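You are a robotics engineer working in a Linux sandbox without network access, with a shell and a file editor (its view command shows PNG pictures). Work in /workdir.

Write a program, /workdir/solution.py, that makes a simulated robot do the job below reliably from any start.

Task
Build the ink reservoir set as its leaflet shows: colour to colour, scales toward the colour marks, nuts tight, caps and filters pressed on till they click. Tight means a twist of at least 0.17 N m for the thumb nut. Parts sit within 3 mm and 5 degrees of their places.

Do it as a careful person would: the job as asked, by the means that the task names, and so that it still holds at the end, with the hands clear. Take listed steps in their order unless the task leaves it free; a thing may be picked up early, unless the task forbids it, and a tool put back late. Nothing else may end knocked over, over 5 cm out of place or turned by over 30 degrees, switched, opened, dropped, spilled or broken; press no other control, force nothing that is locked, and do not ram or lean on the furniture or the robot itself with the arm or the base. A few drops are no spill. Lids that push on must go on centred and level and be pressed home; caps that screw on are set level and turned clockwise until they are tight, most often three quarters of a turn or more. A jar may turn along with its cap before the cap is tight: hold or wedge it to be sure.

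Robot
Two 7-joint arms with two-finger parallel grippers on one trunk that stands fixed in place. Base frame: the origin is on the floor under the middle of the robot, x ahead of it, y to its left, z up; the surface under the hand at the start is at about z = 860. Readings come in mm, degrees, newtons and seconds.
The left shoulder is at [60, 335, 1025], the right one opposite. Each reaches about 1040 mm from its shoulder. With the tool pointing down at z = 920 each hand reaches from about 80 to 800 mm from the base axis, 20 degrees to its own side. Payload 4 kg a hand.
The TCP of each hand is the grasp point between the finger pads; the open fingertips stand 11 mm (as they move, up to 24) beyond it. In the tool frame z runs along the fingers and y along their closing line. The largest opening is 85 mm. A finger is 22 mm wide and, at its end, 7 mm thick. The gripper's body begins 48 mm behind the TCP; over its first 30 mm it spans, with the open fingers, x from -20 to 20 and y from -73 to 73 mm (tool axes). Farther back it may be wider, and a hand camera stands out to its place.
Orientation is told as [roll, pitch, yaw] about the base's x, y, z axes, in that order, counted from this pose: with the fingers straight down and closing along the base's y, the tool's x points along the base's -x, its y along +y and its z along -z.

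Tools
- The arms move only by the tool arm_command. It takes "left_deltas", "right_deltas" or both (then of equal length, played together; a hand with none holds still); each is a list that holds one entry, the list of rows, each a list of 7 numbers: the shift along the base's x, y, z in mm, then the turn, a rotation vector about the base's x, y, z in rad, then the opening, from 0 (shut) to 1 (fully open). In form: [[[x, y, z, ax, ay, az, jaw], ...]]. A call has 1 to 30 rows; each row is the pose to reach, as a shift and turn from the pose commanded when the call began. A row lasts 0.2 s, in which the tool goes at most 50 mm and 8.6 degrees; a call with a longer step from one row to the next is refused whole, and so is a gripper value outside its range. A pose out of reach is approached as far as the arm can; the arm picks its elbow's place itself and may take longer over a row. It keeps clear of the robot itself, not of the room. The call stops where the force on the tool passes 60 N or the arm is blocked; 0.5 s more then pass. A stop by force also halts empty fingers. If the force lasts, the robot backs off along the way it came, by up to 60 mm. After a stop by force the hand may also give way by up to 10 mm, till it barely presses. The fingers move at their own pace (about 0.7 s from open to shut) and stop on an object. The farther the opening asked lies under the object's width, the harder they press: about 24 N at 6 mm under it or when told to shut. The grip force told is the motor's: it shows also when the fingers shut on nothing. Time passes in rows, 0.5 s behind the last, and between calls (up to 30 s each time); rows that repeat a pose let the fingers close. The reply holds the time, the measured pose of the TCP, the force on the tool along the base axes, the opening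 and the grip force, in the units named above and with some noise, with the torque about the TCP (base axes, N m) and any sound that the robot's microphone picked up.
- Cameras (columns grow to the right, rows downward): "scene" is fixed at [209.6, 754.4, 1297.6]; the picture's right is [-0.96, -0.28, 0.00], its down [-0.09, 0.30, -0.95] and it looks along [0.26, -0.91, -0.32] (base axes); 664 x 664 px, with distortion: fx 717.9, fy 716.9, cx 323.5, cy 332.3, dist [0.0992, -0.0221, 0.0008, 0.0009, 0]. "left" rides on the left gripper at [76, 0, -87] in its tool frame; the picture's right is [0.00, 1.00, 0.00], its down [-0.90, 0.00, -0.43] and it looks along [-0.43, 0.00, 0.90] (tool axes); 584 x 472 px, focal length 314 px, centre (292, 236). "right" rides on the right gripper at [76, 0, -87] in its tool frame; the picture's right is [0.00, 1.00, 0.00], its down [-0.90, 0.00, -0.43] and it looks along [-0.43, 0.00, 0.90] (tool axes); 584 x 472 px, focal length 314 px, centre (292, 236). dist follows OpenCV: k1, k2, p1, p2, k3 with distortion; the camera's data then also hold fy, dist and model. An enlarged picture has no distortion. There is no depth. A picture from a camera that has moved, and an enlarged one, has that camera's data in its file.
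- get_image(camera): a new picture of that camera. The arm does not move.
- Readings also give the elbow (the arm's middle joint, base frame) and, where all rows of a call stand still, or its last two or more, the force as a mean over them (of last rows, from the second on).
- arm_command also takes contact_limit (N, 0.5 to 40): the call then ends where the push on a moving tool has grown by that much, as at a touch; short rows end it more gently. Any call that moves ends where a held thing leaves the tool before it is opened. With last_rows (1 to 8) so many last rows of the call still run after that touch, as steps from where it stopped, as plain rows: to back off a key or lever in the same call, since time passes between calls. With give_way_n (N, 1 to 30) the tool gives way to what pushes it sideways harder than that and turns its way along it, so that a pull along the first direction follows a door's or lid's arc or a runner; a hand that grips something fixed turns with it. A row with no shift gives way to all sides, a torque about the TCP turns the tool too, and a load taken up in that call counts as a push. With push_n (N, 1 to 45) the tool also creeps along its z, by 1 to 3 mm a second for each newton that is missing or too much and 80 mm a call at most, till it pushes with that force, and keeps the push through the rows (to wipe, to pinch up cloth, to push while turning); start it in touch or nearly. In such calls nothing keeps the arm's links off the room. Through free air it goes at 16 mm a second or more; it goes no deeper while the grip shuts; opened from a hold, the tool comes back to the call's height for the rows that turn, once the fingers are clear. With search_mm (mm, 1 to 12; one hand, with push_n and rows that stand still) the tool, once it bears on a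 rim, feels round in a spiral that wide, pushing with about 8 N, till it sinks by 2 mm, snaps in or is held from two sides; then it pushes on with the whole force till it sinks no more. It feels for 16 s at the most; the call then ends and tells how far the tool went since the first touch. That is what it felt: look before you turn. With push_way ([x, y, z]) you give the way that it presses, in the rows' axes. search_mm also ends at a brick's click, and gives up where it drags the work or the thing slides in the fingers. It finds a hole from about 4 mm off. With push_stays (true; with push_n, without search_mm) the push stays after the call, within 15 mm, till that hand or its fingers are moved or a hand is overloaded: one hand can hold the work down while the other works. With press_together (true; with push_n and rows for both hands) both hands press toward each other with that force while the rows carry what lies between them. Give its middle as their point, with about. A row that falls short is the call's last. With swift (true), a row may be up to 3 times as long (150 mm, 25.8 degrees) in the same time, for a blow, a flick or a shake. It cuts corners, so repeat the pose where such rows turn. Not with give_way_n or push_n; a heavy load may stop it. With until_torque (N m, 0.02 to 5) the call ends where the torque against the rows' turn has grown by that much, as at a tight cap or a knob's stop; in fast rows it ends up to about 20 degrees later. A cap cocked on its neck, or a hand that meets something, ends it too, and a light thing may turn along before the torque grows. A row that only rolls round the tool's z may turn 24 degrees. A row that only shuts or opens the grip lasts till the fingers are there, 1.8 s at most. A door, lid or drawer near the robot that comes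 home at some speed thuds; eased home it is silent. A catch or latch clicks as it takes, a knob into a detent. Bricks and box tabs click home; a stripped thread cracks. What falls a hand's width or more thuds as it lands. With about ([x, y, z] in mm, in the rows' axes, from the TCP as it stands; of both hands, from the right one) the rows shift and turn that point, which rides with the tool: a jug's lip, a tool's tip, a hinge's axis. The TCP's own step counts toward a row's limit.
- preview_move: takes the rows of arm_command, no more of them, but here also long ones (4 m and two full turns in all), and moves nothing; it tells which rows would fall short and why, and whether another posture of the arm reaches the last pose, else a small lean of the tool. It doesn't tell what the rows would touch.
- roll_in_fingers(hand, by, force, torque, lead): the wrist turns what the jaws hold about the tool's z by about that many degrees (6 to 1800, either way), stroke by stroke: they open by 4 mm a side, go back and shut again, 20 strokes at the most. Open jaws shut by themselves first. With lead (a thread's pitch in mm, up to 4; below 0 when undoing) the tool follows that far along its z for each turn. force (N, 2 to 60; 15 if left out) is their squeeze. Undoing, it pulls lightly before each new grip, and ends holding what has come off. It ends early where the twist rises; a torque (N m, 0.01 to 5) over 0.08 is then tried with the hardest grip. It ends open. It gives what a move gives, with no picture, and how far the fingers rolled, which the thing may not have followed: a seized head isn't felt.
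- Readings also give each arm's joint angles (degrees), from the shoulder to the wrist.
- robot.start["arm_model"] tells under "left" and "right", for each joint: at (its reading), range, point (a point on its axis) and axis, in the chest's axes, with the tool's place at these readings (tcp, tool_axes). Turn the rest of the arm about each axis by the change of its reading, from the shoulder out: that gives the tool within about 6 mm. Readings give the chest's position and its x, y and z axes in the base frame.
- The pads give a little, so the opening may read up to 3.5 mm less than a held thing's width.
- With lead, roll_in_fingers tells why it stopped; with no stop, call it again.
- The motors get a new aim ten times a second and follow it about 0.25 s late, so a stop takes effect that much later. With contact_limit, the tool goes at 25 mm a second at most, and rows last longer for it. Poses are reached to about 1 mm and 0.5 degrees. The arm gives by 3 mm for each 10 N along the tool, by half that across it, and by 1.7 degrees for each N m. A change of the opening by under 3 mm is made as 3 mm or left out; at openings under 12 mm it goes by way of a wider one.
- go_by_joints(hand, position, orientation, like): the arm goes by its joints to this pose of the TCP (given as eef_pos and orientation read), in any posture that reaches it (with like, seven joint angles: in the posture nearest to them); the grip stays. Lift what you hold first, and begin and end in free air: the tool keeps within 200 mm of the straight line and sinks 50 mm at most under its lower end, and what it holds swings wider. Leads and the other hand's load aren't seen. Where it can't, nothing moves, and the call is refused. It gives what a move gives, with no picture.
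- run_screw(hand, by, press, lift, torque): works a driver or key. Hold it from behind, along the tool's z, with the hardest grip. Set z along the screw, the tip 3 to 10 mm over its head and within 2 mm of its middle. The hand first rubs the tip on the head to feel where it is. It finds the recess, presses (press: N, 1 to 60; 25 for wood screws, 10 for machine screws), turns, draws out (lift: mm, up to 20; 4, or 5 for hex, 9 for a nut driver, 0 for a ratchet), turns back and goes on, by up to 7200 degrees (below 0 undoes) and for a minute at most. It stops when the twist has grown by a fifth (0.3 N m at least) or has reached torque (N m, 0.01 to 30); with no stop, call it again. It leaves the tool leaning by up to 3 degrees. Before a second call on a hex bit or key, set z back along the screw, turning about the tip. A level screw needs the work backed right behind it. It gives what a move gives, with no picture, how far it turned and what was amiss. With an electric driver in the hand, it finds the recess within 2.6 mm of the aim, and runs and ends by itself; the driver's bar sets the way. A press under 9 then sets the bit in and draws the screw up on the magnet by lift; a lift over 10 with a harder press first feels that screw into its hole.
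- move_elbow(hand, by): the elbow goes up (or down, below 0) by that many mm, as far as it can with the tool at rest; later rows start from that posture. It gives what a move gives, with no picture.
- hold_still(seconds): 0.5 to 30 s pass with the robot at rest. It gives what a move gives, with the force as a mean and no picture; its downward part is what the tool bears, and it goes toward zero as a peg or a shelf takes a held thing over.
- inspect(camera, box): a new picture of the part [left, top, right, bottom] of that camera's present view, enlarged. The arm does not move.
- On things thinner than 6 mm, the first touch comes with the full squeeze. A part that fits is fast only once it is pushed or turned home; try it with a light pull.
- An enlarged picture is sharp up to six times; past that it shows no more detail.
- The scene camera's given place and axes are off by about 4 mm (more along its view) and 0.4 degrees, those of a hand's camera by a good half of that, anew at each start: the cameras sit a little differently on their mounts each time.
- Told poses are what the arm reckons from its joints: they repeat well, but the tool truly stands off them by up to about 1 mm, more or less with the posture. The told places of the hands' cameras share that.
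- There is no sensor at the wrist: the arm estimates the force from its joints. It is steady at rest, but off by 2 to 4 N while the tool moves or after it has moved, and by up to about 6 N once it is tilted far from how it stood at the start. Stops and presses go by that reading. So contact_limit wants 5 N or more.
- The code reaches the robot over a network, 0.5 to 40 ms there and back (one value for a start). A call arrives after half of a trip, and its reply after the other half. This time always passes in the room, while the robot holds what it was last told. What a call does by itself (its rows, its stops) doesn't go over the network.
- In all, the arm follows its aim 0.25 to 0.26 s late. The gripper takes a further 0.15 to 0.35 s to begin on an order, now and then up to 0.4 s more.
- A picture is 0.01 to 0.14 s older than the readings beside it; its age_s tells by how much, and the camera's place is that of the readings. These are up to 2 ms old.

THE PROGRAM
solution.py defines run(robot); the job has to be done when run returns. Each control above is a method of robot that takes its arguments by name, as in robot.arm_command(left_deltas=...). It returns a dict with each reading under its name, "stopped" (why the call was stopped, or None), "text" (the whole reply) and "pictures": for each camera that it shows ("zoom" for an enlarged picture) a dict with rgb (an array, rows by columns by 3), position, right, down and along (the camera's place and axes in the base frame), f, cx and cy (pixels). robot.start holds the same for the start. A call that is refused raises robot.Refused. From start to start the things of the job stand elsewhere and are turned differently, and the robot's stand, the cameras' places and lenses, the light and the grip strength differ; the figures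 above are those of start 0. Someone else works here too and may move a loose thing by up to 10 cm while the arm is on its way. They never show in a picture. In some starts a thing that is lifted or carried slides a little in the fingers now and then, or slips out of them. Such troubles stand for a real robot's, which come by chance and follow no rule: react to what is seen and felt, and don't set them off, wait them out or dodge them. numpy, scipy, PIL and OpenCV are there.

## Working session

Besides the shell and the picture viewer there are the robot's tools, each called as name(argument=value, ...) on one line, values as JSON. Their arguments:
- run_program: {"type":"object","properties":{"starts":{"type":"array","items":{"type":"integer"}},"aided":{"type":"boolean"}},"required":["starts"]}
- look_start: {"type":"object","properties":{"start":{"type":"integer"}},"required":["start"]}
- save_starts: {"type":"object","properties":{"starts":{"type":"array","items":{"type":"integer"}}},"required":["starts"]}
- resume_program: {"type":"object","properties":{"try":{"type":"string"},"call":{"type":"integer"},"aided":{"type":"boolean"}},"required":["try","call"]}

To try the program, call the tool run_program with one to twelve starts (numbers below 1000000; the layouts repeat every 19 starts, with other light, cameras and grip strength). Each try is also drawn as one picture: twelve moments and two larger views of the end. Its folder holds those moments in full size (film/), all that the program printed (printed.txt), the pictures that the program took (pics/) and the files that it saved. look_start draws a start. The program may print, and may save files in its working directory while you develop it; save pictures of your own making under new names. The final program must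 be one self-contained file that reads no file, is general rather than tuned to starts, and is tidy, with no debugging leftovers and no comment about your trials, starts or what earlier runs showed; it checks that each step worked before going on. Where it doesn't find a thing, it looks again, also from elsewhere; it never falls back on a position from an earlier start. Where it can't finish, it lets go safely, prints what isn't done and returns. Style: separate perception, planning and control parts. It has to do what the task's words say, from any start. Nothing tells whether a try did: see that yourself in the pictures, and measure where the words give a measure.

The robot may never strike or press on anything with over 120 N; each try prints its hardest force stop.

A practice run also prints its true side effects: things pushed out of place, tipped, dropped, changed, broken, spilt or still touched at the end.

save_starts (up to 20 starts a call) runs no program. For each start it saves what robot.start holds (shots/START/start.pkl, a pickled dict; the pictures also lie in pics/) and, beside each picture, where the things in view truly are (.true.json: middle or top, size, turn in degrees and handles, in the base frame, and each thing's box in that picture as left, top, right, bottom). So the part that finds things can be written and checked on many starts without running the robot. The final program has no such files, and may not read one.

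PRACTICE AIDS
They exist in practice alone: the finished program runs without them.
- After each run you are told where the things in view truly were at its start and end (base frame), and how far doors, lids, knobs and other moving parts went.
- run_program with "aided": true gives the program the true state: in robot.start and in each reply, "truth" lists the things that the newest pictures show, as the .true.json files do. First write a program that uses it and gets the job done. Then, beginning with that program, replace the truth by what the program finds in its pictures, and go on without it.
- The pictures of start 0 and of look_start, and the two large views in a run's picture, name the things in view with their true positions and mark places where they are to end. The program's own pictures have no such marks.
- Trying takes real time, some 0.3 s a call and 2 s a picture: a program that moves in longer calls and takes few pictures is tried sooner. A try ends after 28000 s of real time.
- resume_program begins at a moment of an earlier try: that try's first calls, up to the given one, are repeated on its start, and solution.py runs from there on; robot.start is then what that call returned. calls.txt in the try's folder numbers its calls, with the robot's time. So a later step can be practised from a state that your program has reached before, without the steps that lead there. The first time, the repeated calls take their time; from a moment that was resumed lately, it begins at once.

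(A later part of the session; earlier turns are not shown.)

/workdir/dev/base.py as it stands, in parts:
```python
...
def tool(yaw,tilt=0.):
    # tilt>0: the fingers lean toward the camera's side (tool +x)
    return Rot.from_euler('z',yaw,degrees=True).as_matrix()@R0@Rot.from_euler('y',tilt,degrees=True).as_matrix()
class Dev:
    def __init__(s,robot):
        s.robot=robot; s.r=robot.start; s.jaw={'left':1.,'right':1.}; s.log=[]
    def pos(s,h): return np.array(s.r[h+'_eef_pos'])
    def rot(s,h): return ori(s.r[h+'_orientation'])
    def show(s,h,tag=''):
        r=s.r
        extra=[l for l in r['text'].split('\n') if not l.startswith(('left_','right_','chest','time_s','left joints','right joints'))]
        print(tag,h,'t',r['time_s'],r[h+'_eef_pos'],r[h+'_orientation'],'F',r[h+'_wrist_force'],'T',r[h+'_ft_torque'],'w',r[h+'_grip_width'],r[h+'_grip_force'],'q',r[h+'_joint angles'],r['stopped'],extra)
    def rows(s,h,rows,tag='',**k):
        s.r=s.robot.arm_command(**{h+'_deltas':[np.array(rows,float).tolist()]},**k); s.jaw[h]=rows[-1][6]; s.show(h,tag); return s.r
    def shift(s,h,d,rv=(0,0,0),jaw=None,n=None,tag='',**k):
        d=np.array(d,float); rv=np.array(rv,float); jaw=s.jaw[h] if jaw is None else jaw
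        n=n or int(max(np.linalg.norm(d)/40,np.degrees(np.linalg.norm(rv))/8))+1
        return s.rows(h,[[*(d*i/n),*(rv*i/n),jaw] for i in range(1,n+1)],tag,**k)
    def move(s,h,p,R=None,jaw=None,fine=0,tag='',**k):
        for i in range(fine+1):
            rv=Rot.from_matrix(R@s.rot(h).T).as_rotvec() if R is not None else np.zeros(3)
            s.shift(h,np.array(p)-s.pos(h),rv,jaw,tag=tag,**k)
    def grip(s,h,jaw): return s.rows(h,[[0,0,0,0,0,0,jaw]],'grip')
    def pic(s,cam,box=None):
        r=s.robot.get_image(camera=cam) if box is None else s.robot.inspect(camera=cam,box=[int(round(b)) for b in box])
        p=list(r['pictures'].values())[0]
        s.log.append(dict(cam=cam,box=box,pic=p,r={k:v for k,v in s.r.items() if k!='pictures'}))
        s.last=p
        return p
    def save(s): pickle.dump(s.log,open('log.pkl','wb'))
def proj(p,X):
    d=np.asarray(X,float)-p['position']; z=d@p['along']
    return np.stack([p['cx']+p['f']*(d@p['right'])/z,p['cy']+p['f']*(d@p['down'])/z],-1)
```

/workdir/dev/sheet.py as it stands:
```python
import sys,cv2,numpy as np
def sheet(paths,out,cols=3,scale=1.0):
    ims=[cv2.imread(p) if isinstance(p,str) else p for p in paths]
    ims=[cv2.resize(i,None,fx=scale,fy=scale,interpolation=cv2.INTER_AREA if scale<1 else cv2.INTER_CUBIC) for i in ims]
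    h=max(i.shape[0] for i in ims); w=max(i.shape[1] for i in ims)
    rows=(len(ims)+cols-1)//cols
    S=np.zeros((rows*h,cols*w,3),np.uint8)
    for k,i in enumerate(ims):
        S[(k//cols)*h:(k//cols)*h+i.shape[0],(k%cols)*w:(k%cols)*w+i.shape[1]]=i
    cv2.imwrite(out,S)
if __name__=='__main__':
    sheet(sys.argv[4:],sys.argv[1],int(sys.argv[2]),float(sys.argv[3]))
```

```bash
cd /workdir; cat > dev/ba.py <<'E'
import sys; sys.path.insert(0,'dev')
import cv2,pickle,numpy as np
from base import *
from sheet import sheet
from scipy.optimize import least_squares
L=[e for r in ('005','006') for e in pickle.load(open(f'runs/{r}_start0/log.pkl','rb')) if e['box'] is not None]
L=L[:12]+L[28:48]
def corr(p,x):
    A=np.stack([p['right'],p['down'],p['along']],1); B=A@Rot.from_rotvec(x[3:6]).as_matrix()
    return dict(p,position=p['position']+A@x[:3],right=B[:,0],down=B[:,1],along=B[:,2])
S=np.array([[611,-50+y,885.] for y in (-75,-25,25,75)])
obs=[]
for e in L:
    p=e['pic']; g=cv2.GaussianBlur(p['rgb'].mean(2).astype(np.float32),(0,0),1)
    for k,X in enumerate(S):
        u=proj(p,X)
        if not(50<u[0]<534 and 50<u[1]<422): continue
        x0,y0=int(u[0])-45,int(u[1])-45; w=g[y0:y0+90,x0:x0+90]
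        t=np.median(w)+0.62*(w.max()-np.median(w)); n,l,st,c=cv2.connectedComponentsWithStats((w>t).astype(np.uint8))
        i=1+np.argmax(st[1:,4]); obs.append((p,k,c[i]+[x0+.5,y0+.5],st[i,4]))
def res(x):
    return np.concatenate([(proj(corr(p,x),x[6:].reshape(4,3)[k])-u)/4 for p,k,u,a in obs]+[x[:3]/1.5*.1,x[3:6]/0.003*.1])
r=least_squares(res,np.r_[np.zeros(6),S.ravel()],loss='soft_l1',f_scale=.3)
X6=r.x[:6]
if __name__=='__main__':
    np.set_printoptions(precision=2,suppress=True)
    print(len(obs),r.x[:3],np.degrees(r.x[3:6]),r.x[6:].reshape(4,3),r.fun[:-6].reshape(-1,2).T)
    print([round(2*np.sqrt(a/np.pi)*np.linalg.norm(S[k]-p['position'])/p['f'],1) for p,k,u,a in obs])
    print([ (i,e['r']['right_orientation'][2],e['box']) for i,e in enumerate(L)][:0])
    ims=[]
    for e in L[8:12]+L[12:]:
        im=e['pic']['rgb'][:,:,::-1].copy(); ims.append(im)
    sheet(ims,'/tmp/a.png',6,.5)
E
python3 dev/ba.py
```

```text
35 [-0.53 -2.41 -1.52] [-0.21  0.04  0.18] [[ 603.29 -126.61  879.78]
 [ 603.7   -75.82  879.44]
 [ 604.11  -24.9   879.19]
 [ 604.74   26.05  878.68]] [[-0.28 -0.16 -0.14 -0.15 -0.47 -0.28 -0.19 -0.36  0.45  0.35  0.33 -0.05
   0.07 -0.1  -0.03 -0.01 -0.1   0.21 -0.04  0.39  0.18  0.13  0.12 -0.13
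   0.08  0.15  0.06  0.06 -0.16 -0.    0.11  0.04  0.16 -0.   -0.1 ]
 [-0.22 -0.32 -0.23 -0.15 -0.09 -0.1  -0.02  0.1   0.6   0.79  0.95  0.75
  -0.09 -0.12 -0.05 -0.13  0.34  0.18 -0.16  0.17 -0.15 -0.1   0.01  0.03
  -0.1  -0.04  0.01  0.07 -0.02 -0.03 -0.04  0.02  0.03 -0.02 -0.02]]
[np.float64(6.2), np.float64(6.0), np.float64(6.4), np.float64(7.0), np.float64(6.7), np.float64(6.7), np.float64(6.7), np.float64(7.2), np.float64(6.6), np.float64(7.1), np.float64(7.5), np.float64(7.6), np.float64(6.1), np.float64(6.0), np.float64(6.3), np.float64(6.8), np.float64(7.3), np.float64(6.7), np.float64(6.4), np.float64(7.3), np.float64(6.8), np.float64(6.6), np.float64(6.0), np.float64(6.1), np.float64(5.7), np.float64(6.8), np.float64(6.6), np.float64(6.2), np.float64(6.4), np.float64(6.1), np.float64(6.9), np.float64(6.7), np.float64(6.1), np.float64(6.2), np.float64(6.2)]
[]
```

View /tmp/a.png

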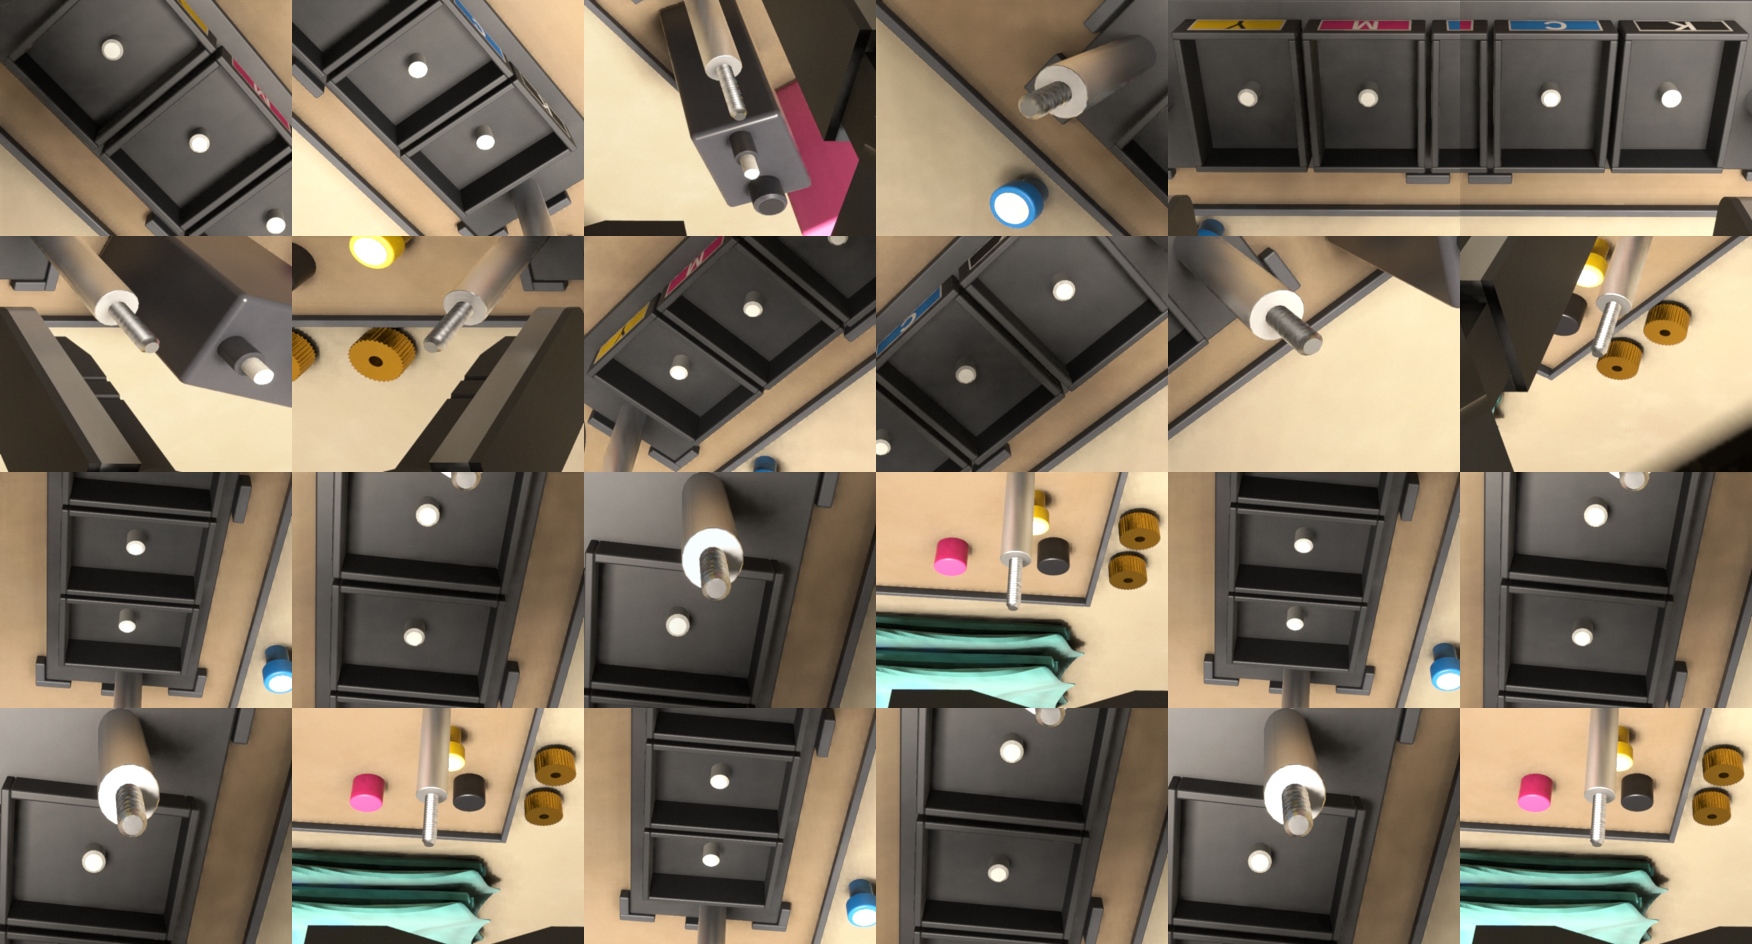

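```bash
cd /workdir; python3 - <<'E'
s=open('dev/base.py').read()
s=s.replace("s.log=[]\n","s.log=[]\n        s.cmd={h:[s.pos(h),s.rot(h)] for h in s.jaw}\n",1)
s=s.replace("print(tag,h,'t',r['time_s'],r[h+'_eef_pos'],r[h+'_orientation'],'F',r[h+'_wrist_force'],'T',r[h+'_ft_torque'],'w',r[h+'_grip_width'],r[h+'_grip_force'],'q',r[h+'_joint angles'],r['stopped'],extra)","if tag or extra: print(tag,h[0],r['time_s'],r[h+'_eef_pos'],r[h+'_orientation'],'F',r[h+'_wrist_force'],'Tz',r[h+'_ft_torque'][2],'w',r[h+'_grip_width'],r[h+'_grip_force'],extra or '')")
s=s.replace("s.show(h,tag); return s.r","""s.show(h,tag)
        s.cmd[h]=[s.cmd[h][0]+np.array(rows[-1][:3]),Rot.from_rotvec(np.array(rows[-1][3:6],float)).as_matrix()@s.cmd[h][1]]
        if s.r['stopped'] or 'push_n' in k or 'out of reach' in s.r['text']: s.cmd[h]=[s.pos(h),s.rot(h)]
        return s.r""")
s=s.replace("R@s.rot(h).T","R@s.cmd[h][1].T").replace("np.array(p)-s.pos(h)","np.array(p)-s.cmd[h][0]")
s=s.replace("def grip(s,h,jaw): return s.rows(h,[[0,0,0,0,0,0,jaw]],'grip')","""def grip(s,h,jaw,tag=''): return s.rows(h,[[0,0,0,0,0,0,jaw]],tag)
    def truth(s,name,near):
        t=s.robot.get_image(camera='scene')['truth']
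        t=[x for x in t if name in x['name'] and np.linalg.norm(np.array(x['centre'][:2])-near[:2])<30]
        print('   truth',[(x['name'],x['centre'],x['yaw'],x['tilt'],x['foot_top_z']) for x in t]); return t
    def zoom(s,cam,X,half=60):
        if cam=='scene':
            u=proj(s.robot.start['pictures']['scene'],X); return s.pic(cam,[u[0]-half,u[1]-half,u[0]+half,u[1]+half])
        R=s.rot(cam); A=R@np.array([[0,1,0],[-.903,0,-.43],[-.43,0,.903]]).T
        u=proj(dict(position=s.pos(cam)+R@[76,0,-87],right=A[:,0],down=A[:,1],along=A[:,2],f=314.1,cx=292,cy=236),X)
        hw=np.array([half*584/472,half]); u=np.clip(u,hw,[584,472]-hw)
        return s.pic(cam,[*(u-hw),*(u+hw)])""")
open('dev/base.py','w').write(s)
E
cat > dev/e3.py <<'E'
def run(robot):
    D=Dev(robot); h='right'
    D.move('left',[350,400,1150],tool(0))
    R=tool(-90)
    D.move(h,[500,-150,1050],R)
    for (x,y,z,yaw),bay,off in [((532,-47,866,-90),(603.7,-75.8),(0,0)),((505,-266,866,-90),(603.3,-126.6),(0,2)),((402,18,860,-90),(604.1,-24.9),(2.5,0))]:
        D.move(h,[x,y,1000],R,jaw=30/85)
        D.zoom(h,[x,y,z+10])
        D.move(h,[x,y,z+24.3+2.5],R,tag='at')
        D.zoom(h,[x,y,z+10])
        D.grip(h,0,'grip')
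        D.move(h,[x,y,1000],R)
        D.move(h,[bay[0]+off[0],bay[1]+off[1],1000],R)
        D.move(h,[bay[0]+off[0],bay[1]+off[1],920],R,tag='hover')
        D.zoom(h,[bay[0],bay[1],890])
        D.shift(h,[0,0,-25],n=25,contact_limit=5,tag='touch')
        D.zoom(h,[bay[0],bay[1],885])
        if off==(0,0):
            for k in range(10): D.shift(h,[0,0,-1],tag='step')
        else: D.shift(h,[0,0,0],n=10,push_n=20,search_mm=4,tag='search')
        D.grip(h,24/85,'open')
        D.move(h,[bay[0],bay[1],1000],R)
        D.zoom(h,[bay[0],bay[1],885])
        D.truth('seal',np.array(bay))
    D.save()
E
cat dev/base.py dev/e3.py > solution.py
cat > dev/logsheet.py <<'E'
import sys,pickle,glob; sys.path.insert(0,'dev')
from sheet import sheet
d=sorted(glob.glob('runs/*'))[-1]
print(d); print(open(d+'/printed.txt').read())
L=pickle.load(open(d+'/log.pkl','rb'))
if L: sheet([e['pic']['rgb'][:,:,::-1] for e in L],'/tmp/a.png',int(sys.argv[1]),float(sys.argv[2]))
E
```

```text
(no output)
```

run_program(starts=[0], aided=true)

```text
start 0: the program ran to its end; ended at 86 s after 59 calls; force stops 0; side effects: none; picture: runs/007_start0/film.png
truly, at the start (base frame, mm): port seal middle [402.0, 18.0, 865.0], turned -92.0 degrees; black reservoir middle [633.0, 133.0, 910.0], turned 165.0 degrees; port seal middle [411.0, -75.0, 868.0], turned -106.0 degrees; blue reservoir middle [459.0, 139.0, 910.0], turned 26.0 degrees; port seal middle [532.0, -47.0, 871.0], turned -104.0 degrees; pink reservoir middle [616.0, 215.0, 910.0], turned -88.0 degrees; port seal middle [505.0, -266.0, 871.0], turned -104.0 degrees; yellow reservoir middle [536.0, 199.0, 910.0], turned 31.0 degrees; strap bar middle [461.0, -50.0, 878.0], turned -90.0 degrees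; thumb nut middle [690.0, -313.0, 867.0], turned -104.0 degrees; thumb nut middle [688.0, -263.0, 867.0], turned -62.0 degrees; black filler cap middle [637.0, -291.0, 873.0], turned 162.0 degrees; blue filler cap middle [508.0, -181.0, 873.0], turned -35.0 degrees; pink filler cap middle [572.0, -299.0, 873.0], turned 170.0 degrees; yellow filler cap middle [442.0, -320.0, 873.0], turned -103.0 degrees; black vent filter middle [411.0, -182.0, 870.0], turned -23.0 degrees
truly, at the end (base frame, mm): port seal middle [404.0, 18.0, 865.0], turned -92.0 degrees; black reservoir middle [633.0, 133.0, 910.0], turned 165.0 degrees; port seal middle [411.0, -75.0, 868.0], turned -106.0 degrees; blue reservoir middle [459.0, 139.0, 910.0], turned 26.0 degrees; port seal middle [604.0, -76.0, 876.0], turned -103.0 degrees; pink reservoir middle [616.0, 215.0, 910.0], turned -88.0 degrees; port seal middle [603.0, -125.0, 876.0], turned -83.0 degrees; yellow reservoir middle [536.0, 199.0, 910.0], turned 31.0 degrees; strap bar middle [461.0, -50.0, 878.0], turned -90.0 degrees; thumb nut middle [688.0, -263.0, 867.0], turned -62.0 degrees; black filler cap middle [637.0, -291.0, 873.0], turned 162.0 degrees; blue filler cap middle [508.0, -181.0, 873.0], turned -35.0 degrees; pink filler cap middle [572.0, -299.0, 873.0], turned 170.0 degrees; yellow filler cap middle [442.0, -320.0, 873.0], turned -103.0 degrees; black vent filter middle [411.0, -182.0, 870.0], turned -23.0 degrees; blue vent filter middle [686.0, -157.0, 870.0], turned -63.0 degrees
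7] [0.1, -0.2, -89.9] F [0.0, 0.8, 1.3] Tz -0.12 w 18.0 24.1 
step r 23.7 [603.4, -75.5, 898.2] [0.1, -0.2, -89.9] F [0.8, 0.4, 1.1] Tz -0.11 w 18.0 24.2 
step r 24.4 [603.4, -75.4, 897.7] [0.1, -0.2, -89.9] F [0.8, 0.6, 1.7] Tz -0.16 w 18.0 24.1 
step r 25.1 [603.4, -75.4, 897.7] [0.1, -0.2, -89.9] F [0.6, 0.4, 3.0] Tz -0.17 w 18.0 24.0 
open r 26.3 [603.5, -75.3, 896.9] [0.1, -0.2, -89.9] F [-0.4, -0.5, 0.3] Tz -0.16 w 23.9 0.1 
   truth [('port seal', [604.0, -75.0, 876.0], -103.0, 0, [871.0, 881.0])]
at r 32.7 [505.1, -265.6, 892.4] [-0.2, 0.2, -89.9] F [0.8, 1.1, 0.2] Tz -0.2 w 30.1 0.1 
grip r 33.9 [505.1, -265.6, 892.6] [-0.2, 0.2, -90.0] F [0.7, 0.8, 0.6] Tz -0.23 w 12.7 23.8 
hover r 37.7 [603.5, -125.3, 919.8] [-0.1, 0.1, -89.9] F [1.0, 0.4, 0.1] Tz -0.15 w 12.7 23.6 
touch r 42.0 [603.2, -125.0, 906.7] [-0.2, 0.1, -90.0] F [0.1, -1.2, -0.6] Tz -0.03 w 12.7 23.6 ["stopped in row 18 (right hand): the force on the tool changed by as much as was asked; the commanded pose now lies on the row's line, as far along as the tool got"]
search r 47.3 [603.0, -125.4, 897.2] [0.2, 0.3, -90.0] F [0.6, 1.6, 0.8] Tz -0.08 w 17.7 23.8 ['the right tool went since the first touch: [-0.3, -0.7, -9.3]', 'stopped in row 10 (right hand): it sank and bears again, or is held from two sides; the commanded pose is now the measured one']
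open r 48.5 [602.9, -125.4, 897.1] [0.2, 0.3, -90.0] F [0.2, 1.1, 0.3] Tz -0.08 w 23.6 0.0 
   truth [('port seal', [603.0, -125.0, 876.0], -83.0, 0, [871.0, 881.0])]
at r 53.6 [405.6, 18.2, 893.0] [1.2, 0.2, -90.2] F [2.8, -2.6, 15.3] Tz -0.21 w 31.6 2.9 
grip r 55.0 [403.0, 18.7, 892.0] [0.6, 0.0, -90.1] F [0.9, -0.9, 12.7] Tz -0.15 w 0.0 14.0 
 r 56.0 [402.0, 17.4, 971.0] [0.4, 0.0, -90.2] F [-0.1, -0.8, -0.7] Tz -0.17 w 0.0 19.1 ['stopped in row 3 (right hand): the held thing left the tool; the commanded pose is now the measured one']
hover r 59.8 [606.3, -24.0, 921.0] [0.1, -0.1, -90.1] F [1.2, 0.0, 0.4] Tz -0.17 w 0.0 19.5 
touch r 64.8 [606.2, -24.4, 903.7] [0.1, -0.1, -90.1] F [0.9, -0.2, 1.1] Tz -0.1 w 0.0 19.1 ["stopped in row 22 (right hand): the force on the tool changed by as much as was asked; the commanded pose now lies on the row's line, as far along as the tool got"]
search r 82.0 [607.7, -18.8, 903.9] [0.1, 0.2, -90.0] F [-4.0, 0.9, 7.8] Tz -0.15 w 0.0 19.6 ['the right tool went since the first touch: [1.5, 5.4, 0.0]']
open r 83.5 [607.4, -18.9, 903.9] [0.0, 0.2, -90.0] F [-0.1, -0.7, -0.9] Tz -0.1 w 23.9 0.1 
   truth []
```

```bash
cd /workdir; python3 dev/logsheet.py 5 .6
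```

```text
runs/007_start0
at r 9.2 [531.8, -47.0, 892.7] [0.1, -0.3, -89.9] F [1.3, -1.0, -0.2] Tz -0.09 w 30.1 0.0 
grip r 10.3 [531.5, -47.1, 892.9] [0.1, -0.2, -89.9] F [1.1, -0.6, 0.5] Tz -0.04 w 12.7 24.1 
hover r 13.7 [603.7, -76.2, 920.2] [0.2, -0.2, -90.0] F [-0.1, 0.4, -0.4] Tz -0.19 w 12.7 23.6 
touch r 17.7 [603.8, -76.0, 906.9] [0.1, -0.2, -89.9] F [0.5, -0.3, 0.8] Tz -0.17 w 12.7 24.2 ["stopped in row 17 (right hand): the force on the tool changed by as much as was asked; the commanded pose now lies on the row's line, as far along as the tool got"]
step r 18.5 [603.8, -76.0, 906.8] [0.1, -0.2, -89.9] F [0.2, -0.5, 2.3] Tz -0.17 w 12.7 23.6 
step r 19.2 [603.8, -75.9, 906.8] [0.2, -0.2, -89.9] F [-0.2, -0.7, 4.1] Tz -0.18 w 12.7 23.7 
step r 20.0 [603.8, -75.8, 906.7] [0.2, -0.2, -89.9] F [-0.6, -0.9, 5.5] Tz -0.16 w 12.7 23.9 
step r 20.7 [604.0, -75.6, 906.0] [0.2, -0.2, -89.9] F [-0.4, -1.0, 5.6] Tz -0.17 w 16.1 24.3 
step r 21.4 [603.5, -75.5, 901.5] [0.1, -0.2, -89.9] F [0.7, 0.6, 0.5] Tz -0.13 w 17.7 23.6 
step r 22.2 [603.7, -75.7, 900.8] [0.1, -0.2, -89.9] F [0.5, 0.7, 1.3] Tz -0.12 w 18.0 24.0 
step r 22.9 [603.6, -75.5, 899.7] [0.1, -0.2, -89.9] F [0.0, 0.8, 1.3] Tz -0.12 w 18.0 24.1 
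step r 23.7 [603.4, -75.5, 898.2] [0.1, -0.2, -89.9] F [0.8, 0.4, 1.1] Tz -0.11 w 18.0 24.2 
step r 24.4 [603.4, -75.4, 897.7] [0.1, -0.2, -89.9] F [0.8, 0.6, 1.7] Tz -0.16 w 18.0 24.1 
step r 25.1 [603.4, -75.4, 897.7] [0.1, -0.2, -89.9] F [0.6, 0.4, 3.0] Tz -0.17 w 18.0 24.0 
open r 26.3 [603.5, -75.3, 896.9] [0.1, -0.2, -89.9] F [-0.4, -0.5, 0.3] Tz -0.16 w 23.9 0.1 
   truth [('port seal', [604.0, -75.0, 876.0], -103.0, 0, [871.0, 881.0])]
at r 32.7 [505.1, -265.6, 892.4] [-0.2, 0.2, -89.9] F [0.8, 1.1, 0.2] Tz -0.2 w 30.1 0.1 
grip r 33.9 [505.1, -265.6, 892.6] [-0.2, 0.2, -90.0] F [0.7, 0.8, 0.6] Tz -0.23 w 12.7 23.8 
hover r 37.7 [603.5, -125.3, 919.8] [-0.1, 0.1, -89.9] F [1.0, 0.4, 0.1] Tz -0.15 w 12.7 23.6 
touch r 42.0 [603.2, -125.0, 906.7] [-0.2, 0.1, -90.0] F [0.1, -1.2, -0.6] Tz -0.03 w 12.7 23.6 ["stopped in row 18 (right hand): the force on the tool changed by as much as was asked; the commanded pose now lies on the row's line, as far along as the tool got"]
search r 47.3 [603.0, -125.4, 897.2] [0.2, 0.3, -90.0] F [0.6, 1.6, 0.8] Tz -0.08 w 17.7 23.8 ['the right tool went since the first touch: [-0.3, -0.7, -9.3]', 'stopped in row 10 (right hand): it sank and bears again, or is held from two sides; the commanded pose is now the measured one']
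open r 48.5 [602.9, -125.4, 897.1] [0.2, 0.3, -90.0] F [0.2, 1.1, 0.3] Tz -0.08 w 23.6 0.0 
   truth [('port seal', [603.0, -125.0, 876.0], -83.0, 0, [871.0, 881.0])]
at r 53.6 [405.6, 18.2, 893.0] [1.2, 0.2, -90.2] F [2.8, -2.6, 15.3] Tz -0.21 w 31.6 2.9 
grip r 55.0 [403.0, 18.7, 892.0] [0.6, 0.0, -90.1] F [0.9, -0.9, 12.7] Tz -0.15 w 0.0 14.0 
 r 56.0 [402.0, 17.4, 971.0] [0.4, 0.0, -90.2] F [-0.1, -0.8, -0.7] Tz -0.17 w 0.0 19.1 ['stopped in row 3 (right hand): the held thing left the tool; the commanded pose is now the measured one']
hover r 59.8 [606.3, -24.0, 921.0] [0.1, -0.1, -90.1] F [1.2, 0.0, 0.4] Tz -0.17 w 0.0 19.5 
touch r 64.8 [606.2, -24.4, 903.7] [0.1, -0.1, -90.1] F [0.9, -0.2, 1.1] Tz -0.1 w 0.0 19.1 ["stopped in row 22 (right hand): the force on the tool changed by as much as was asked; the commanded pose now lies on the row's line, as far along as the tool got"]
search r 82.0 [607.7, -18.8, 903.9] [0.1, 0.2, -90.0] F [-4.0, 0.9, 7.8] Tz -0.15 w 0.0 19.6 ['the right tool went since the first touch: [1.5, 5.4, 0.0]']
open r 83.5 [607.4, -18.9, 903.9] [0.0, 0.2, -90.0] F [-0.1, -0.7, -0.9] Tz -0.1 w 23.9 0.1 
   truth []
```

View /tmp/a.png

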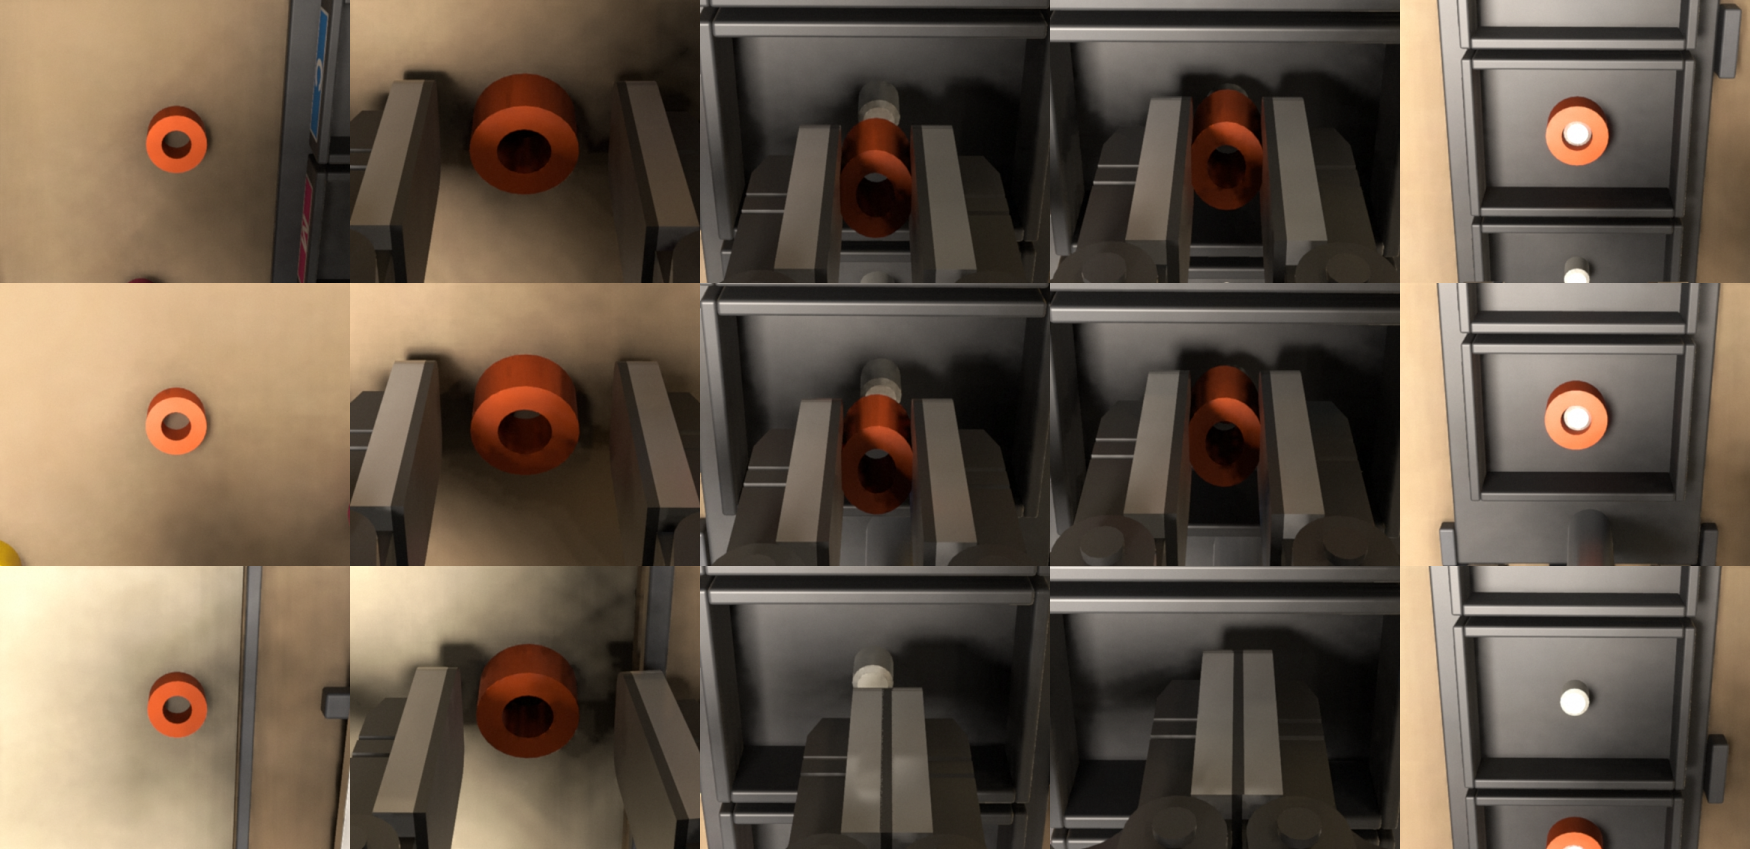

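```bash
cd /workdir; cat > dev/e4.py <<'E'
def turn(D,h,p,y0,y1,t0,t1,jaw=None):
    n=int(abs(y1-y0)//120)+1; p0=D.cmd[h][0].copy()
    for k in range(1,n+1): D.move(h,p0+(np.array(p)-p0)*k/n,tool(y0+(y1-y0)*k/n,t0+(t1-t0)*k/n),jaw)
def run(robot):
    D=Dev(robot); h='right'
    D.move('left',[350,400,1150],tool(0))
    D.move(h,[500,-150,1050],tool(-90)); cy=-90
    for (x,y,z),yaw,tilt,by,w in [((532,-47,871),-90,0,-75,15.5),((505,-266,871),-90,0,-125,16.5),((402,18,865),-180,0,-25,14.5),((411,-75,868),-180,20,25,15)]:
        R=tool(yaw,tilt); c=np.array([x,y,z]); P=c-R[:,2]*(24.3+2-5)
        D.move(h,[P[0],P[1],1000],R,jaw=28/85)
        D.move(h,P,R,tag='at')
        D.grip(h,w/85,'grip')
        D.move(h,[x,y,1000],R)
        R=tool(-90)
        D.move(h,[603.5,by,1000],R)
        D.move(h,[603.5,by,912],R)
        D.zoom(h,[603.5,by,890])
        D.shift(h,[0,0,-14],n=10,contact_limit=6,tag='touch')
        D.shift(h,[0,0,0],n=3,push_n=10,search_mm=3,tag='search')
        D.grip(h,24/85)
        D.move(h,[603.5,by,1000],R)
        D.truth('seal',np.array([603,by]))
    D.move(h,[400,-350,1100],R)
    h='left'; cy=0; ct=0
    for name,(x,y),ps,by,tilt in [('blue',(459,139),26,-25,10),('yellow',(536,199),31,-125,20),('pink',(616,215),-88,-75,15),('black',(633,133),165,25,0)]:
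        yaw=(ps+180)%360
        if yaw>300: yaw-=360
        R=tool(yaw,tilt); P=np.array([x,y,936-18.])-R[:,2]*8
        turn(D,h,[P[0],P[1],1040],cy,yaw,ct,tilt,jaw=72/85)
        D.zoom(h,[x,y,936],90)
        D.move(h,P,R,tag='at')
        D.grip(h,0,'grip')
        D.move(h,P+[0,0,110],R)
        R=tool(90,tilt); Q=np.array([603.5,by,951-18.])-R[:,2]*8
        turn(D,h,[520,by,1045],yaw,90,tilt,tilt); cy=90; ct=tilt
        D.move(h,Q+[0,0,95],R)
        D.move(h,Q+[0,0,20],R,tag='hover')
        D.zoom(h,[603.5,by,920],110)
        D.shift(h,[0,0,-32],n=15,contact_limit=6,tag='touch')
        D.shift(h,[0,0,0],n=3,push_n=15,search_mm=3,push_way=[0,0,-1],tag='search')
        D.grip(h,68/85,'open')
        D.move(h,Q+[0,0,90],R)
        D.zoom('scene',[603,by,920],60)
        D.truth(name+' res',np.array([603,by]))
    D.move(h,[350,400,1150],tool(90))
    D.save()
E
cat dev/base.py dev/e4.py > solution.py
```

```text
(no output)
```

run_program(starts=[0], aided=true)

```text
start 0: the program ran to its end; ended at 252 s after 115 calls; force stops 0; side effects: none; picture: runs/008_start0/film.png
truly, at the start (base frame, mm): port seal middle [402.0, 18.0, 865.0], turned -92.0 degrees; black reservoir middle [633.0, 133.0, 910.0], turned 165.0 degrees; port seal middle [411.0, -75.0, 868.0], turned -106.0 degrees; blue reservoir middle [459.0, 139.0, 910.0], turned 26.0 degrees; port seal middle [532.0, -47.0, 871.0], turned -104.0 degrees; pink reservoir middle [616.0, 215.0, 910.0], turned -88.0 degrees; port seal middle [505.0, -266.0, 871.0], turned -104.0 degrees; yellow reservoir middle [536.0, 199.0, 910.0], turned 31.0 degrees; strap bar middle [461.0, -50.0, 878.0], turned -90.0 degrees; thumb nut middle [690.0, -313.0, 867.0], turned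 -104.0 degrees; thumb nut middle [688.0, -263.0, 867.0], turned -62.0 degrees; black filler cap middle [637.0, -291.0, 873.0], turned 162.0 degrees; blue filler cap middle [508.0, -181.0, 873.0], turned -35.0 degrees; pink filler cap middle [572.0, -299.0, 873.0], turned 170.0 degrees; yellow filler cap middle [442.0, -320.0, 873.0], turned -103.0 degrees; black vent filter middle [411.0, -182.0, 870.0], turned -23.0 degrees
truly, at the end (base frame, mm): port seal middle [604.0, -20.0, 881.0], turned -2.0 degrees; black reservoir middle [604.0, 25.0, 915.0], turned -91.0 degrees; port seal middle [604.0, 25.0, 876.0], turned -18.0 degrees; blue reservoir middle [604.0, -35.0, 921.0], turned -90.0 degrees; port seal middle [535.0, 9.0, 871.0], turned -101.0 degrees; pink reservoir middle [604.0, -85.0, 931.0], turned -90.0 degrees; yellow reservoir middle [604.0, -125.0, 915.0], turned -90.0 degrees; strap bar middle [461.0, -50.0, 878.0], turned -90.0 degrees; thumb nut middle [690.0, -313.0, 867.0], turned -104.0 degrees; thumb nut middle [688.0, -263.0, 867.0], turned -62.0 degrees; black filler cap middle [637.0, -291.0, 873.0], turned 162.0 degrees; blue filler cap middle [508.0, -181.0, 873.0], turned -35.0 degrees; pink filler cap middle [572.0, -299.0, 873.0], turned 170.0 degrees; yellow filler cap middle [442.0, -320.0, 873.0], turned -103.0 degrees; black vent filter middle [411.0, -182.0, 870.0], turned -23.0 degrees; blue vent filter middle [686.0, -157.0, 870.0], turned -63.0 degrees
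.4, 0.8, 0.1] Tz 0.1 w 56.1 23.8 
touch l 163.4 [606.9, -117.4, 940.0] [-0.1, 19.2, 90.3] F [-1.4, 1.0, -0.7] Tz 0.04 w 56.1 23.1 ["stopped in row 10 (left hand): the force on the tool changed by as much as was asked; the commanded pose now lies on the row's line, as far along as the tool got"]
search l 180.5 [609.6, -116.9, 939.7] [-0.3, 19.3, 89.8] F [-0.4, 2.2, 6.1] Tz 0.07 w 56.1 23.6 ['the left tool went since the first touch: [2.7, 0.8, 0.0]']
open l 182.1 [609.6, -116.9, 939.7] [-0.2, 19.4, 89.8] F [0.8, 0.7, -1.6] Tz 0.07 w 67.9 0.1 
   truth [('yellow reservoir', [610.0, -115.0, 931.0], -90.0, 0, [887.0, 975.0])]
at l 188.4 [616.1, 216.6, 920.0] [0.0, 14.7, 92.2] F [-0.8, 1.4, -1.0] Tz 0.19 w 71.9 0.1 
grip l 190.3 [616.0, 216.5, 920.2] [0.1, 14.7, 92.2] F [-0.5, 1.3, 1.4] Tz 0.14 w 56.1 23.2 
hover l 197.3 [601.3, -84.7, 974.6] [-0.9, 16.8, 89.8] F [-1.8, -11.6, 20.2] Tz 0.27 w 56.1 24.0 
touch l 198.7 [602.4, -84.6, 975.1] [-1.0, 16.9, 89.9] F [-0.5, 0.0, 2.3] Tz 0.24 w 56.1 23.7 ["stopped in row 4 (left hand): the force on the tool changed by as much as was asked; the commanded pose now lies on the row's line, as far along as the tool got"]
search l 207.8 [603.7, -79.2, 931.3] [-0.9, 16.5, 89.5] F [0.2, 1.3, -1.3] Tz 0.23 w 56.1 23.4 ['the left tool went since the first touch: [1.3, 5.4, -43.8]', 'stopped in row 3 (left hand): it sank and bears again, or is held from two sides; the commanded pose is now the measured one']
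open l 208.9 [604.6, -79.5, 931.1] [-0.9, 16.5, 89.5] F [-0.3, 1.6, -1.7] Tz 0.11 w 68.5 0.0 
   truth [('pink reservoir', [604.0, -85.0, 931.0], -90.0, 1, [887.0, 975.0])]
at l 216.2 [633.9, 132.6, 925.8] [0.0, -0.2, -14.9] F [0.6, 0.9, -3.1] Tz -0.12 w 72.5 0.1 
grip l 218.0 [633.9, 132.5, 926.1] [0.0, -0.2, -14.9] F [-0.3, 1.9, -0.3] Tz -0.08 w 56.1 23.8 
hover l 224.6 [604.3, 24.8, 961.2] [-0.3, -0.1, 89.8] F [-0.4, 1.9, -3.0] Tz -0.08 w 56.1 23.4 
touch l 227.0 [604.1, 25.0, 945.7] [-0.2, -0.3, 89.7] F [-2.3, 1.7, -0.7] Tz 0.06 w 56.1 23.7 ["stopped in row 9 (left hand): the force on the tool changed by as much as was asked; the commanded pose now lies on the row's line, as far along as the tool got"]
search l 245.3 [605.4, 27.7, 931.8] [1.4, -0.2, 88.8] F [-5.3, 1.5, 7.0] Tz 0.04 w 56.1 23.9 ['the left tool went since the first touch: [1.1, 2.2, 0.3]']
open l 246.9 [605.6, 27.3, 931.8] [1.3, -0.2, 88.8] F [-1.6, 0.4, -1.2] Tz -0.1 w 67.9 0.1 
   truth [('black reservoir', [604.0, 25.0, 915.0], -91.0, 0, [871.0, 959.0])]
```

```bash
cd /workdir; python3 dev/logsheet.py 6 .5 | sed 's/; the commanded pose[^]]*//; s/the force on the tool changed by as much as was asked/contact/' | head -52
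```

```text
runs/008_start0
at r 9.1 [531.6, -47.4, 892.4] [0.1, -0.3, -89.9] F [0.3, -0.8, 0.4] Tz -0.08 w 27.9 0.0 
grip r 10.2 [531.4, -47.4, 892.2] [0.1, -0.3, -89.9] F [0.6, -1.1, 0.0] Tz -0.09 w 15.2 0.1 
touch r 17.6 [603.3, -74.7, 898.4] [0.1, -0.3, -89.9] F [0.3, -1.2, 0.4] Tz -0.21 w 15.2 0.1 
search r 34.9 [605.9, -72.5, 895.1] [0.1, 0.0, -90.9] F [-1.6, 0.6, 7.5] Tz -0.1 w 15.5 1.1 ['the right tool went since the first touch: [2.1, 2.1, 0.0]']
   truth []
at r 41.4 [506.2, -266.5, 889.6] [-0.1, -0.1, -89.1] F [-1.0, -1.3, 10.1] Tz -0.1 w 27.9 0.1 
grip r 42.6 [504.9, -266.3, 890.1] [0.1, -0.1, -89.1] F [-3.3, -1.6, 11.0] Tz -0.18 w 18.0 4.8 
touch r 49.7 [604.3, -126.8, 895.1] [0.0, -0.1, -89.1] F [-1.2, 1.6, 3.0] Tz -0.04 w 17.1 2.0 
search r 55.8 [603.0, -131.2, 894.9] [0.1, 0.0, -89.5] F [2.1, 0.4, 1.5] Tz -0.02 w 18.0 2.2 ['the right tool went since the first touch: [-1.1, -4.5, 0.0]', 'stopped in row 3 (right hand): the held thing left the tool]
   truth [('port seal', [603.0, -125.0, 876.0], -106.0, 0, [871.0, 881.0])]
at r 62.2 [400.9, 18.0, 885.8] [0.1, 0.0, -179.9] F [0.8, -0.5, 0.2] Tz -0.09 w 27.6 0.0 
grip r 63.7 [401.1, 17.7, 886.0] [0.1, 0.0, -179.9] F [0.9, -0.3, -0.1] Tz -0.09 w 16.1 5.1 
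touch r 71.9 [602.6, -23.4, 904.7] [0.0, 0.2, -90.0] F [0.1, 0.5, 1.1] Tz -0.13 w 16.1 4.9 ["stopped in row 8 (right hand): contact]
search r 77.6 [603.8, -24.3, 897.6] [0.4, 0.0, -90.2] F [0.3, 0.0, 1.5] Tz -0.23 w 18.0 9.7 ['the right tool went since the first touch: [1.1, -0.8, -6.7]', 'stopped in row 3 (right hand): it sank and bears again, or is held from two sides]
   truth [('port seal', [604.0, -23.0, 881.0], 5.0, 30, [872.0, 890.0])]
at r 84.0 [403.2, -75.1, 889.4] [0.2, 19.9, -179.8] F [-0.3, -1.6, 3.9] Tz -0.17 w 28.5 0.0 
grip r 85.7 [403.0, -75.4, 887.3] [0.2, 19.8, -179.9] F [-2.2, -1.0, 0.7] Tz -0.28 w 16.1 4.2 
touch r 93.1 [604.0, 25.0, 900.3] [-0.1, 0.1, -89.9] F [-0.7, 0.8, 1.2] Tz 0.01 w 16.1 4.2 ['stopped in row 10 (right hand): the held thing left the tool]
search r 101.7 [603.6, 23.4, 895.2] [0.2, 1.0, -89.8] F [0.9, 1.7, 0.8] Tz 0.0 w 17.1 7.2 ['the right tool went since the first touch: [-0.3, -1.5, -4.2]', 'stopped in row 3 (right hand): it sank and bears again, or is held from two sides]
   truth [('port seal', [604.0, 24.0, 876.0], -18.0, 0, [871.0, 881.0])]
at l 114.4 [457.3, 137.9, 926.0] [0.0, 10.1, -153.9] F [-0.6, 0.9, -2.8] Tz -0.06 w 72.5 0.1 
grip l 116.2 [457.5, 138.0, 926.3] [0.0, 10.1, -153.9] F [-0.6, 0.2, -3.2] Tz -0.01 w 56.1 23.7 
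hover l 123.0 [603.0, -23.5, 961.1] [-0.2, 10.1, 90.2] F [-1.0, 0.4, -1.7] Tz 0.16 w 56.1 24.1 
touch l 125.5 [603.5, -22.6, 947.3] [-0.2, 10.0, 90.2] F [0.3, 2.0, -0.9] Tz 0.18 w 56.1 24.1 ["stopped in row 10 (left hand): contact]
search l 142.6 [606.6, -20.6, 945.4] [1.9, 11.5, 90.4] F [-4.7, -2.7, 7.4] Tz 0.12 w 56.1 24.0 ['the left tool went since the first touch: [2.8, 2.0, -1.7]']
open l 144.6 [606.5, -20.5, 945.7] [1.9, 11.4, 90.4] F [-0.8, 0.6, -1.5] Tz 0.15 w 67.9 0.0 
   truth [('blue reservoir', [605.0, -34.0, 922.0], -90.0, 15, [874.0, 970.0])]
at l 151.3 [537.5, 201.6, 918.5] [-0.5, 19.2, -148.7] F [-1.0, 1.5, -2.2] Tz -0.16 w 71.9 0.0 
grip l 153.0 [537.1, 202.0, 918.7] [-0.4, 19.2, -148.8] F [-0.6, 0.1, -1.8] Tz -0.07 w 56.1 23.9 
hover l 160.7 [607.3, -116.8, 953.7] [-0.1, 19.3, 90.4] F [-0.4, 0.8, 0.1] Tz 0.1 w 56.1 23.8 
touch l 163.4 [606.9, -117.4, 940.0] [-0.1, 19.2, 90.3] F [-1.4, 1.0, -0.7] Tz 0.04 w 56.1 23.1 ["stopped in row 10 (left hand): contact]
search l 180.5 [609.6, -116.9, 939.7] [-0.3, 19.3, 89.8] F [-0.4, 2.2, 6.1] Tz 0.07 w 56.1 23.6 ['the left tool went since the first touch: [2.7, 0.8, 0.0]']
open l 182.1 [609.6, -116.9, 939.7] [-0.2, 19.4, 89.8] F [0.8, 0.7, -1.6] Tz 0.07 w 67.9 0.1 
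   truth [('yellow reservoir', [610.0, -115.0, 931.0], -90.0, 0, [887.0, 975.0])]
at l 188.4 [616.1, 216.6, 920.0] [0.0, 14.7, 92.2] F [-0.8, 1.4, -1.0] Tz 0.19 w 71.9 0.1 
grip l 190.3 [616.0, 216.5, 920.2] [0.1, 14.7, 92.2] F [-0.5, 1.3, 1.4] Tz 0.14 w 56.1 23.2 
hover l 197.3 [601.3, -84.7, 974.6] [-0.9, 16.8, 89.8] F [-1.8, -11.6, 20.2] Tz 0.27 w 56.1 24.0 
touch l 198.7 [602.4, -84.6, 975.1] [-1.0, 16.9, 89.9] F [-0.5, 0.0, 2.3] Tz 0.24 w 56.1 23.7 ["stopped in row 4 (left hand): contact]
search l 207.8 [603.7, -79.2, 931.3] [-0.9, 16.5, 89.5] F [0.2, 1.3, -1.3] Tz 0.23 w 56.1 23.4 ['the left tool went since the first touch: [1.3, 5.4, -43.8]', 'stopped in row 3 (left hand): it sank and bears again, or is held from two sides]
open l 208.9 [604.6, -79.5, 931.1] [-0.9, 16.5, 89.5] F [-0.3, 1.6, -1.7] Tz 0.11 w 68.5 0.0 
   truth [('pink reservoir', [604.0, -85.0, 931.0], -90.0, 1, [887.0, 975.0])]
at l 216.2 [633.9, 132.6, 925.8] [0.0, -0.2, -14.9] F [0.6, 0.9, -3.1] Tz -0.12 w 72.5 0.1 
grip l 218.0 [633.9, 132.5, 926.1] [0.0, -0.2, -14.9] F [-0.3, 1.9, -0.3] Tz -0.08 w 56.1 23.8 
hover l 224.6 [604.3, 24.8, 961.2] [-0.3, -0.1, 89.8] F [-0.4, 1.9, -3.0] Tz -0.08 w 56.1 23.4 
touch l 227.0 [604.1, 25.0, 945.7] [-0.2, -0.3, 89.7] F [-2.3, 1.7, -0.7] Tz 0.06 w 56.1 23.7 ["stopped in row 9 (left hand): contact]
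search l 245.3 [605.4, 27.7, 931.8] [1.4, -0.2, 88.8] F [-5.3, 1.5, 7.0] Tz 0.04 w 56.1 23.9 ['the left tool went since the first touch: [1.1, 2.2, 0.3]']
open l 246.9 [605.6, 27.3, 931.8] [1.3, -0.2, 88.8] F [-1.6, 0.4, -1.2] Tz -0.1 w 67.9 0.1 
   truth [('black reservoir', [604.0, 25.0, 915.0], -91.0, 0, [871.0, 959.0])]
```

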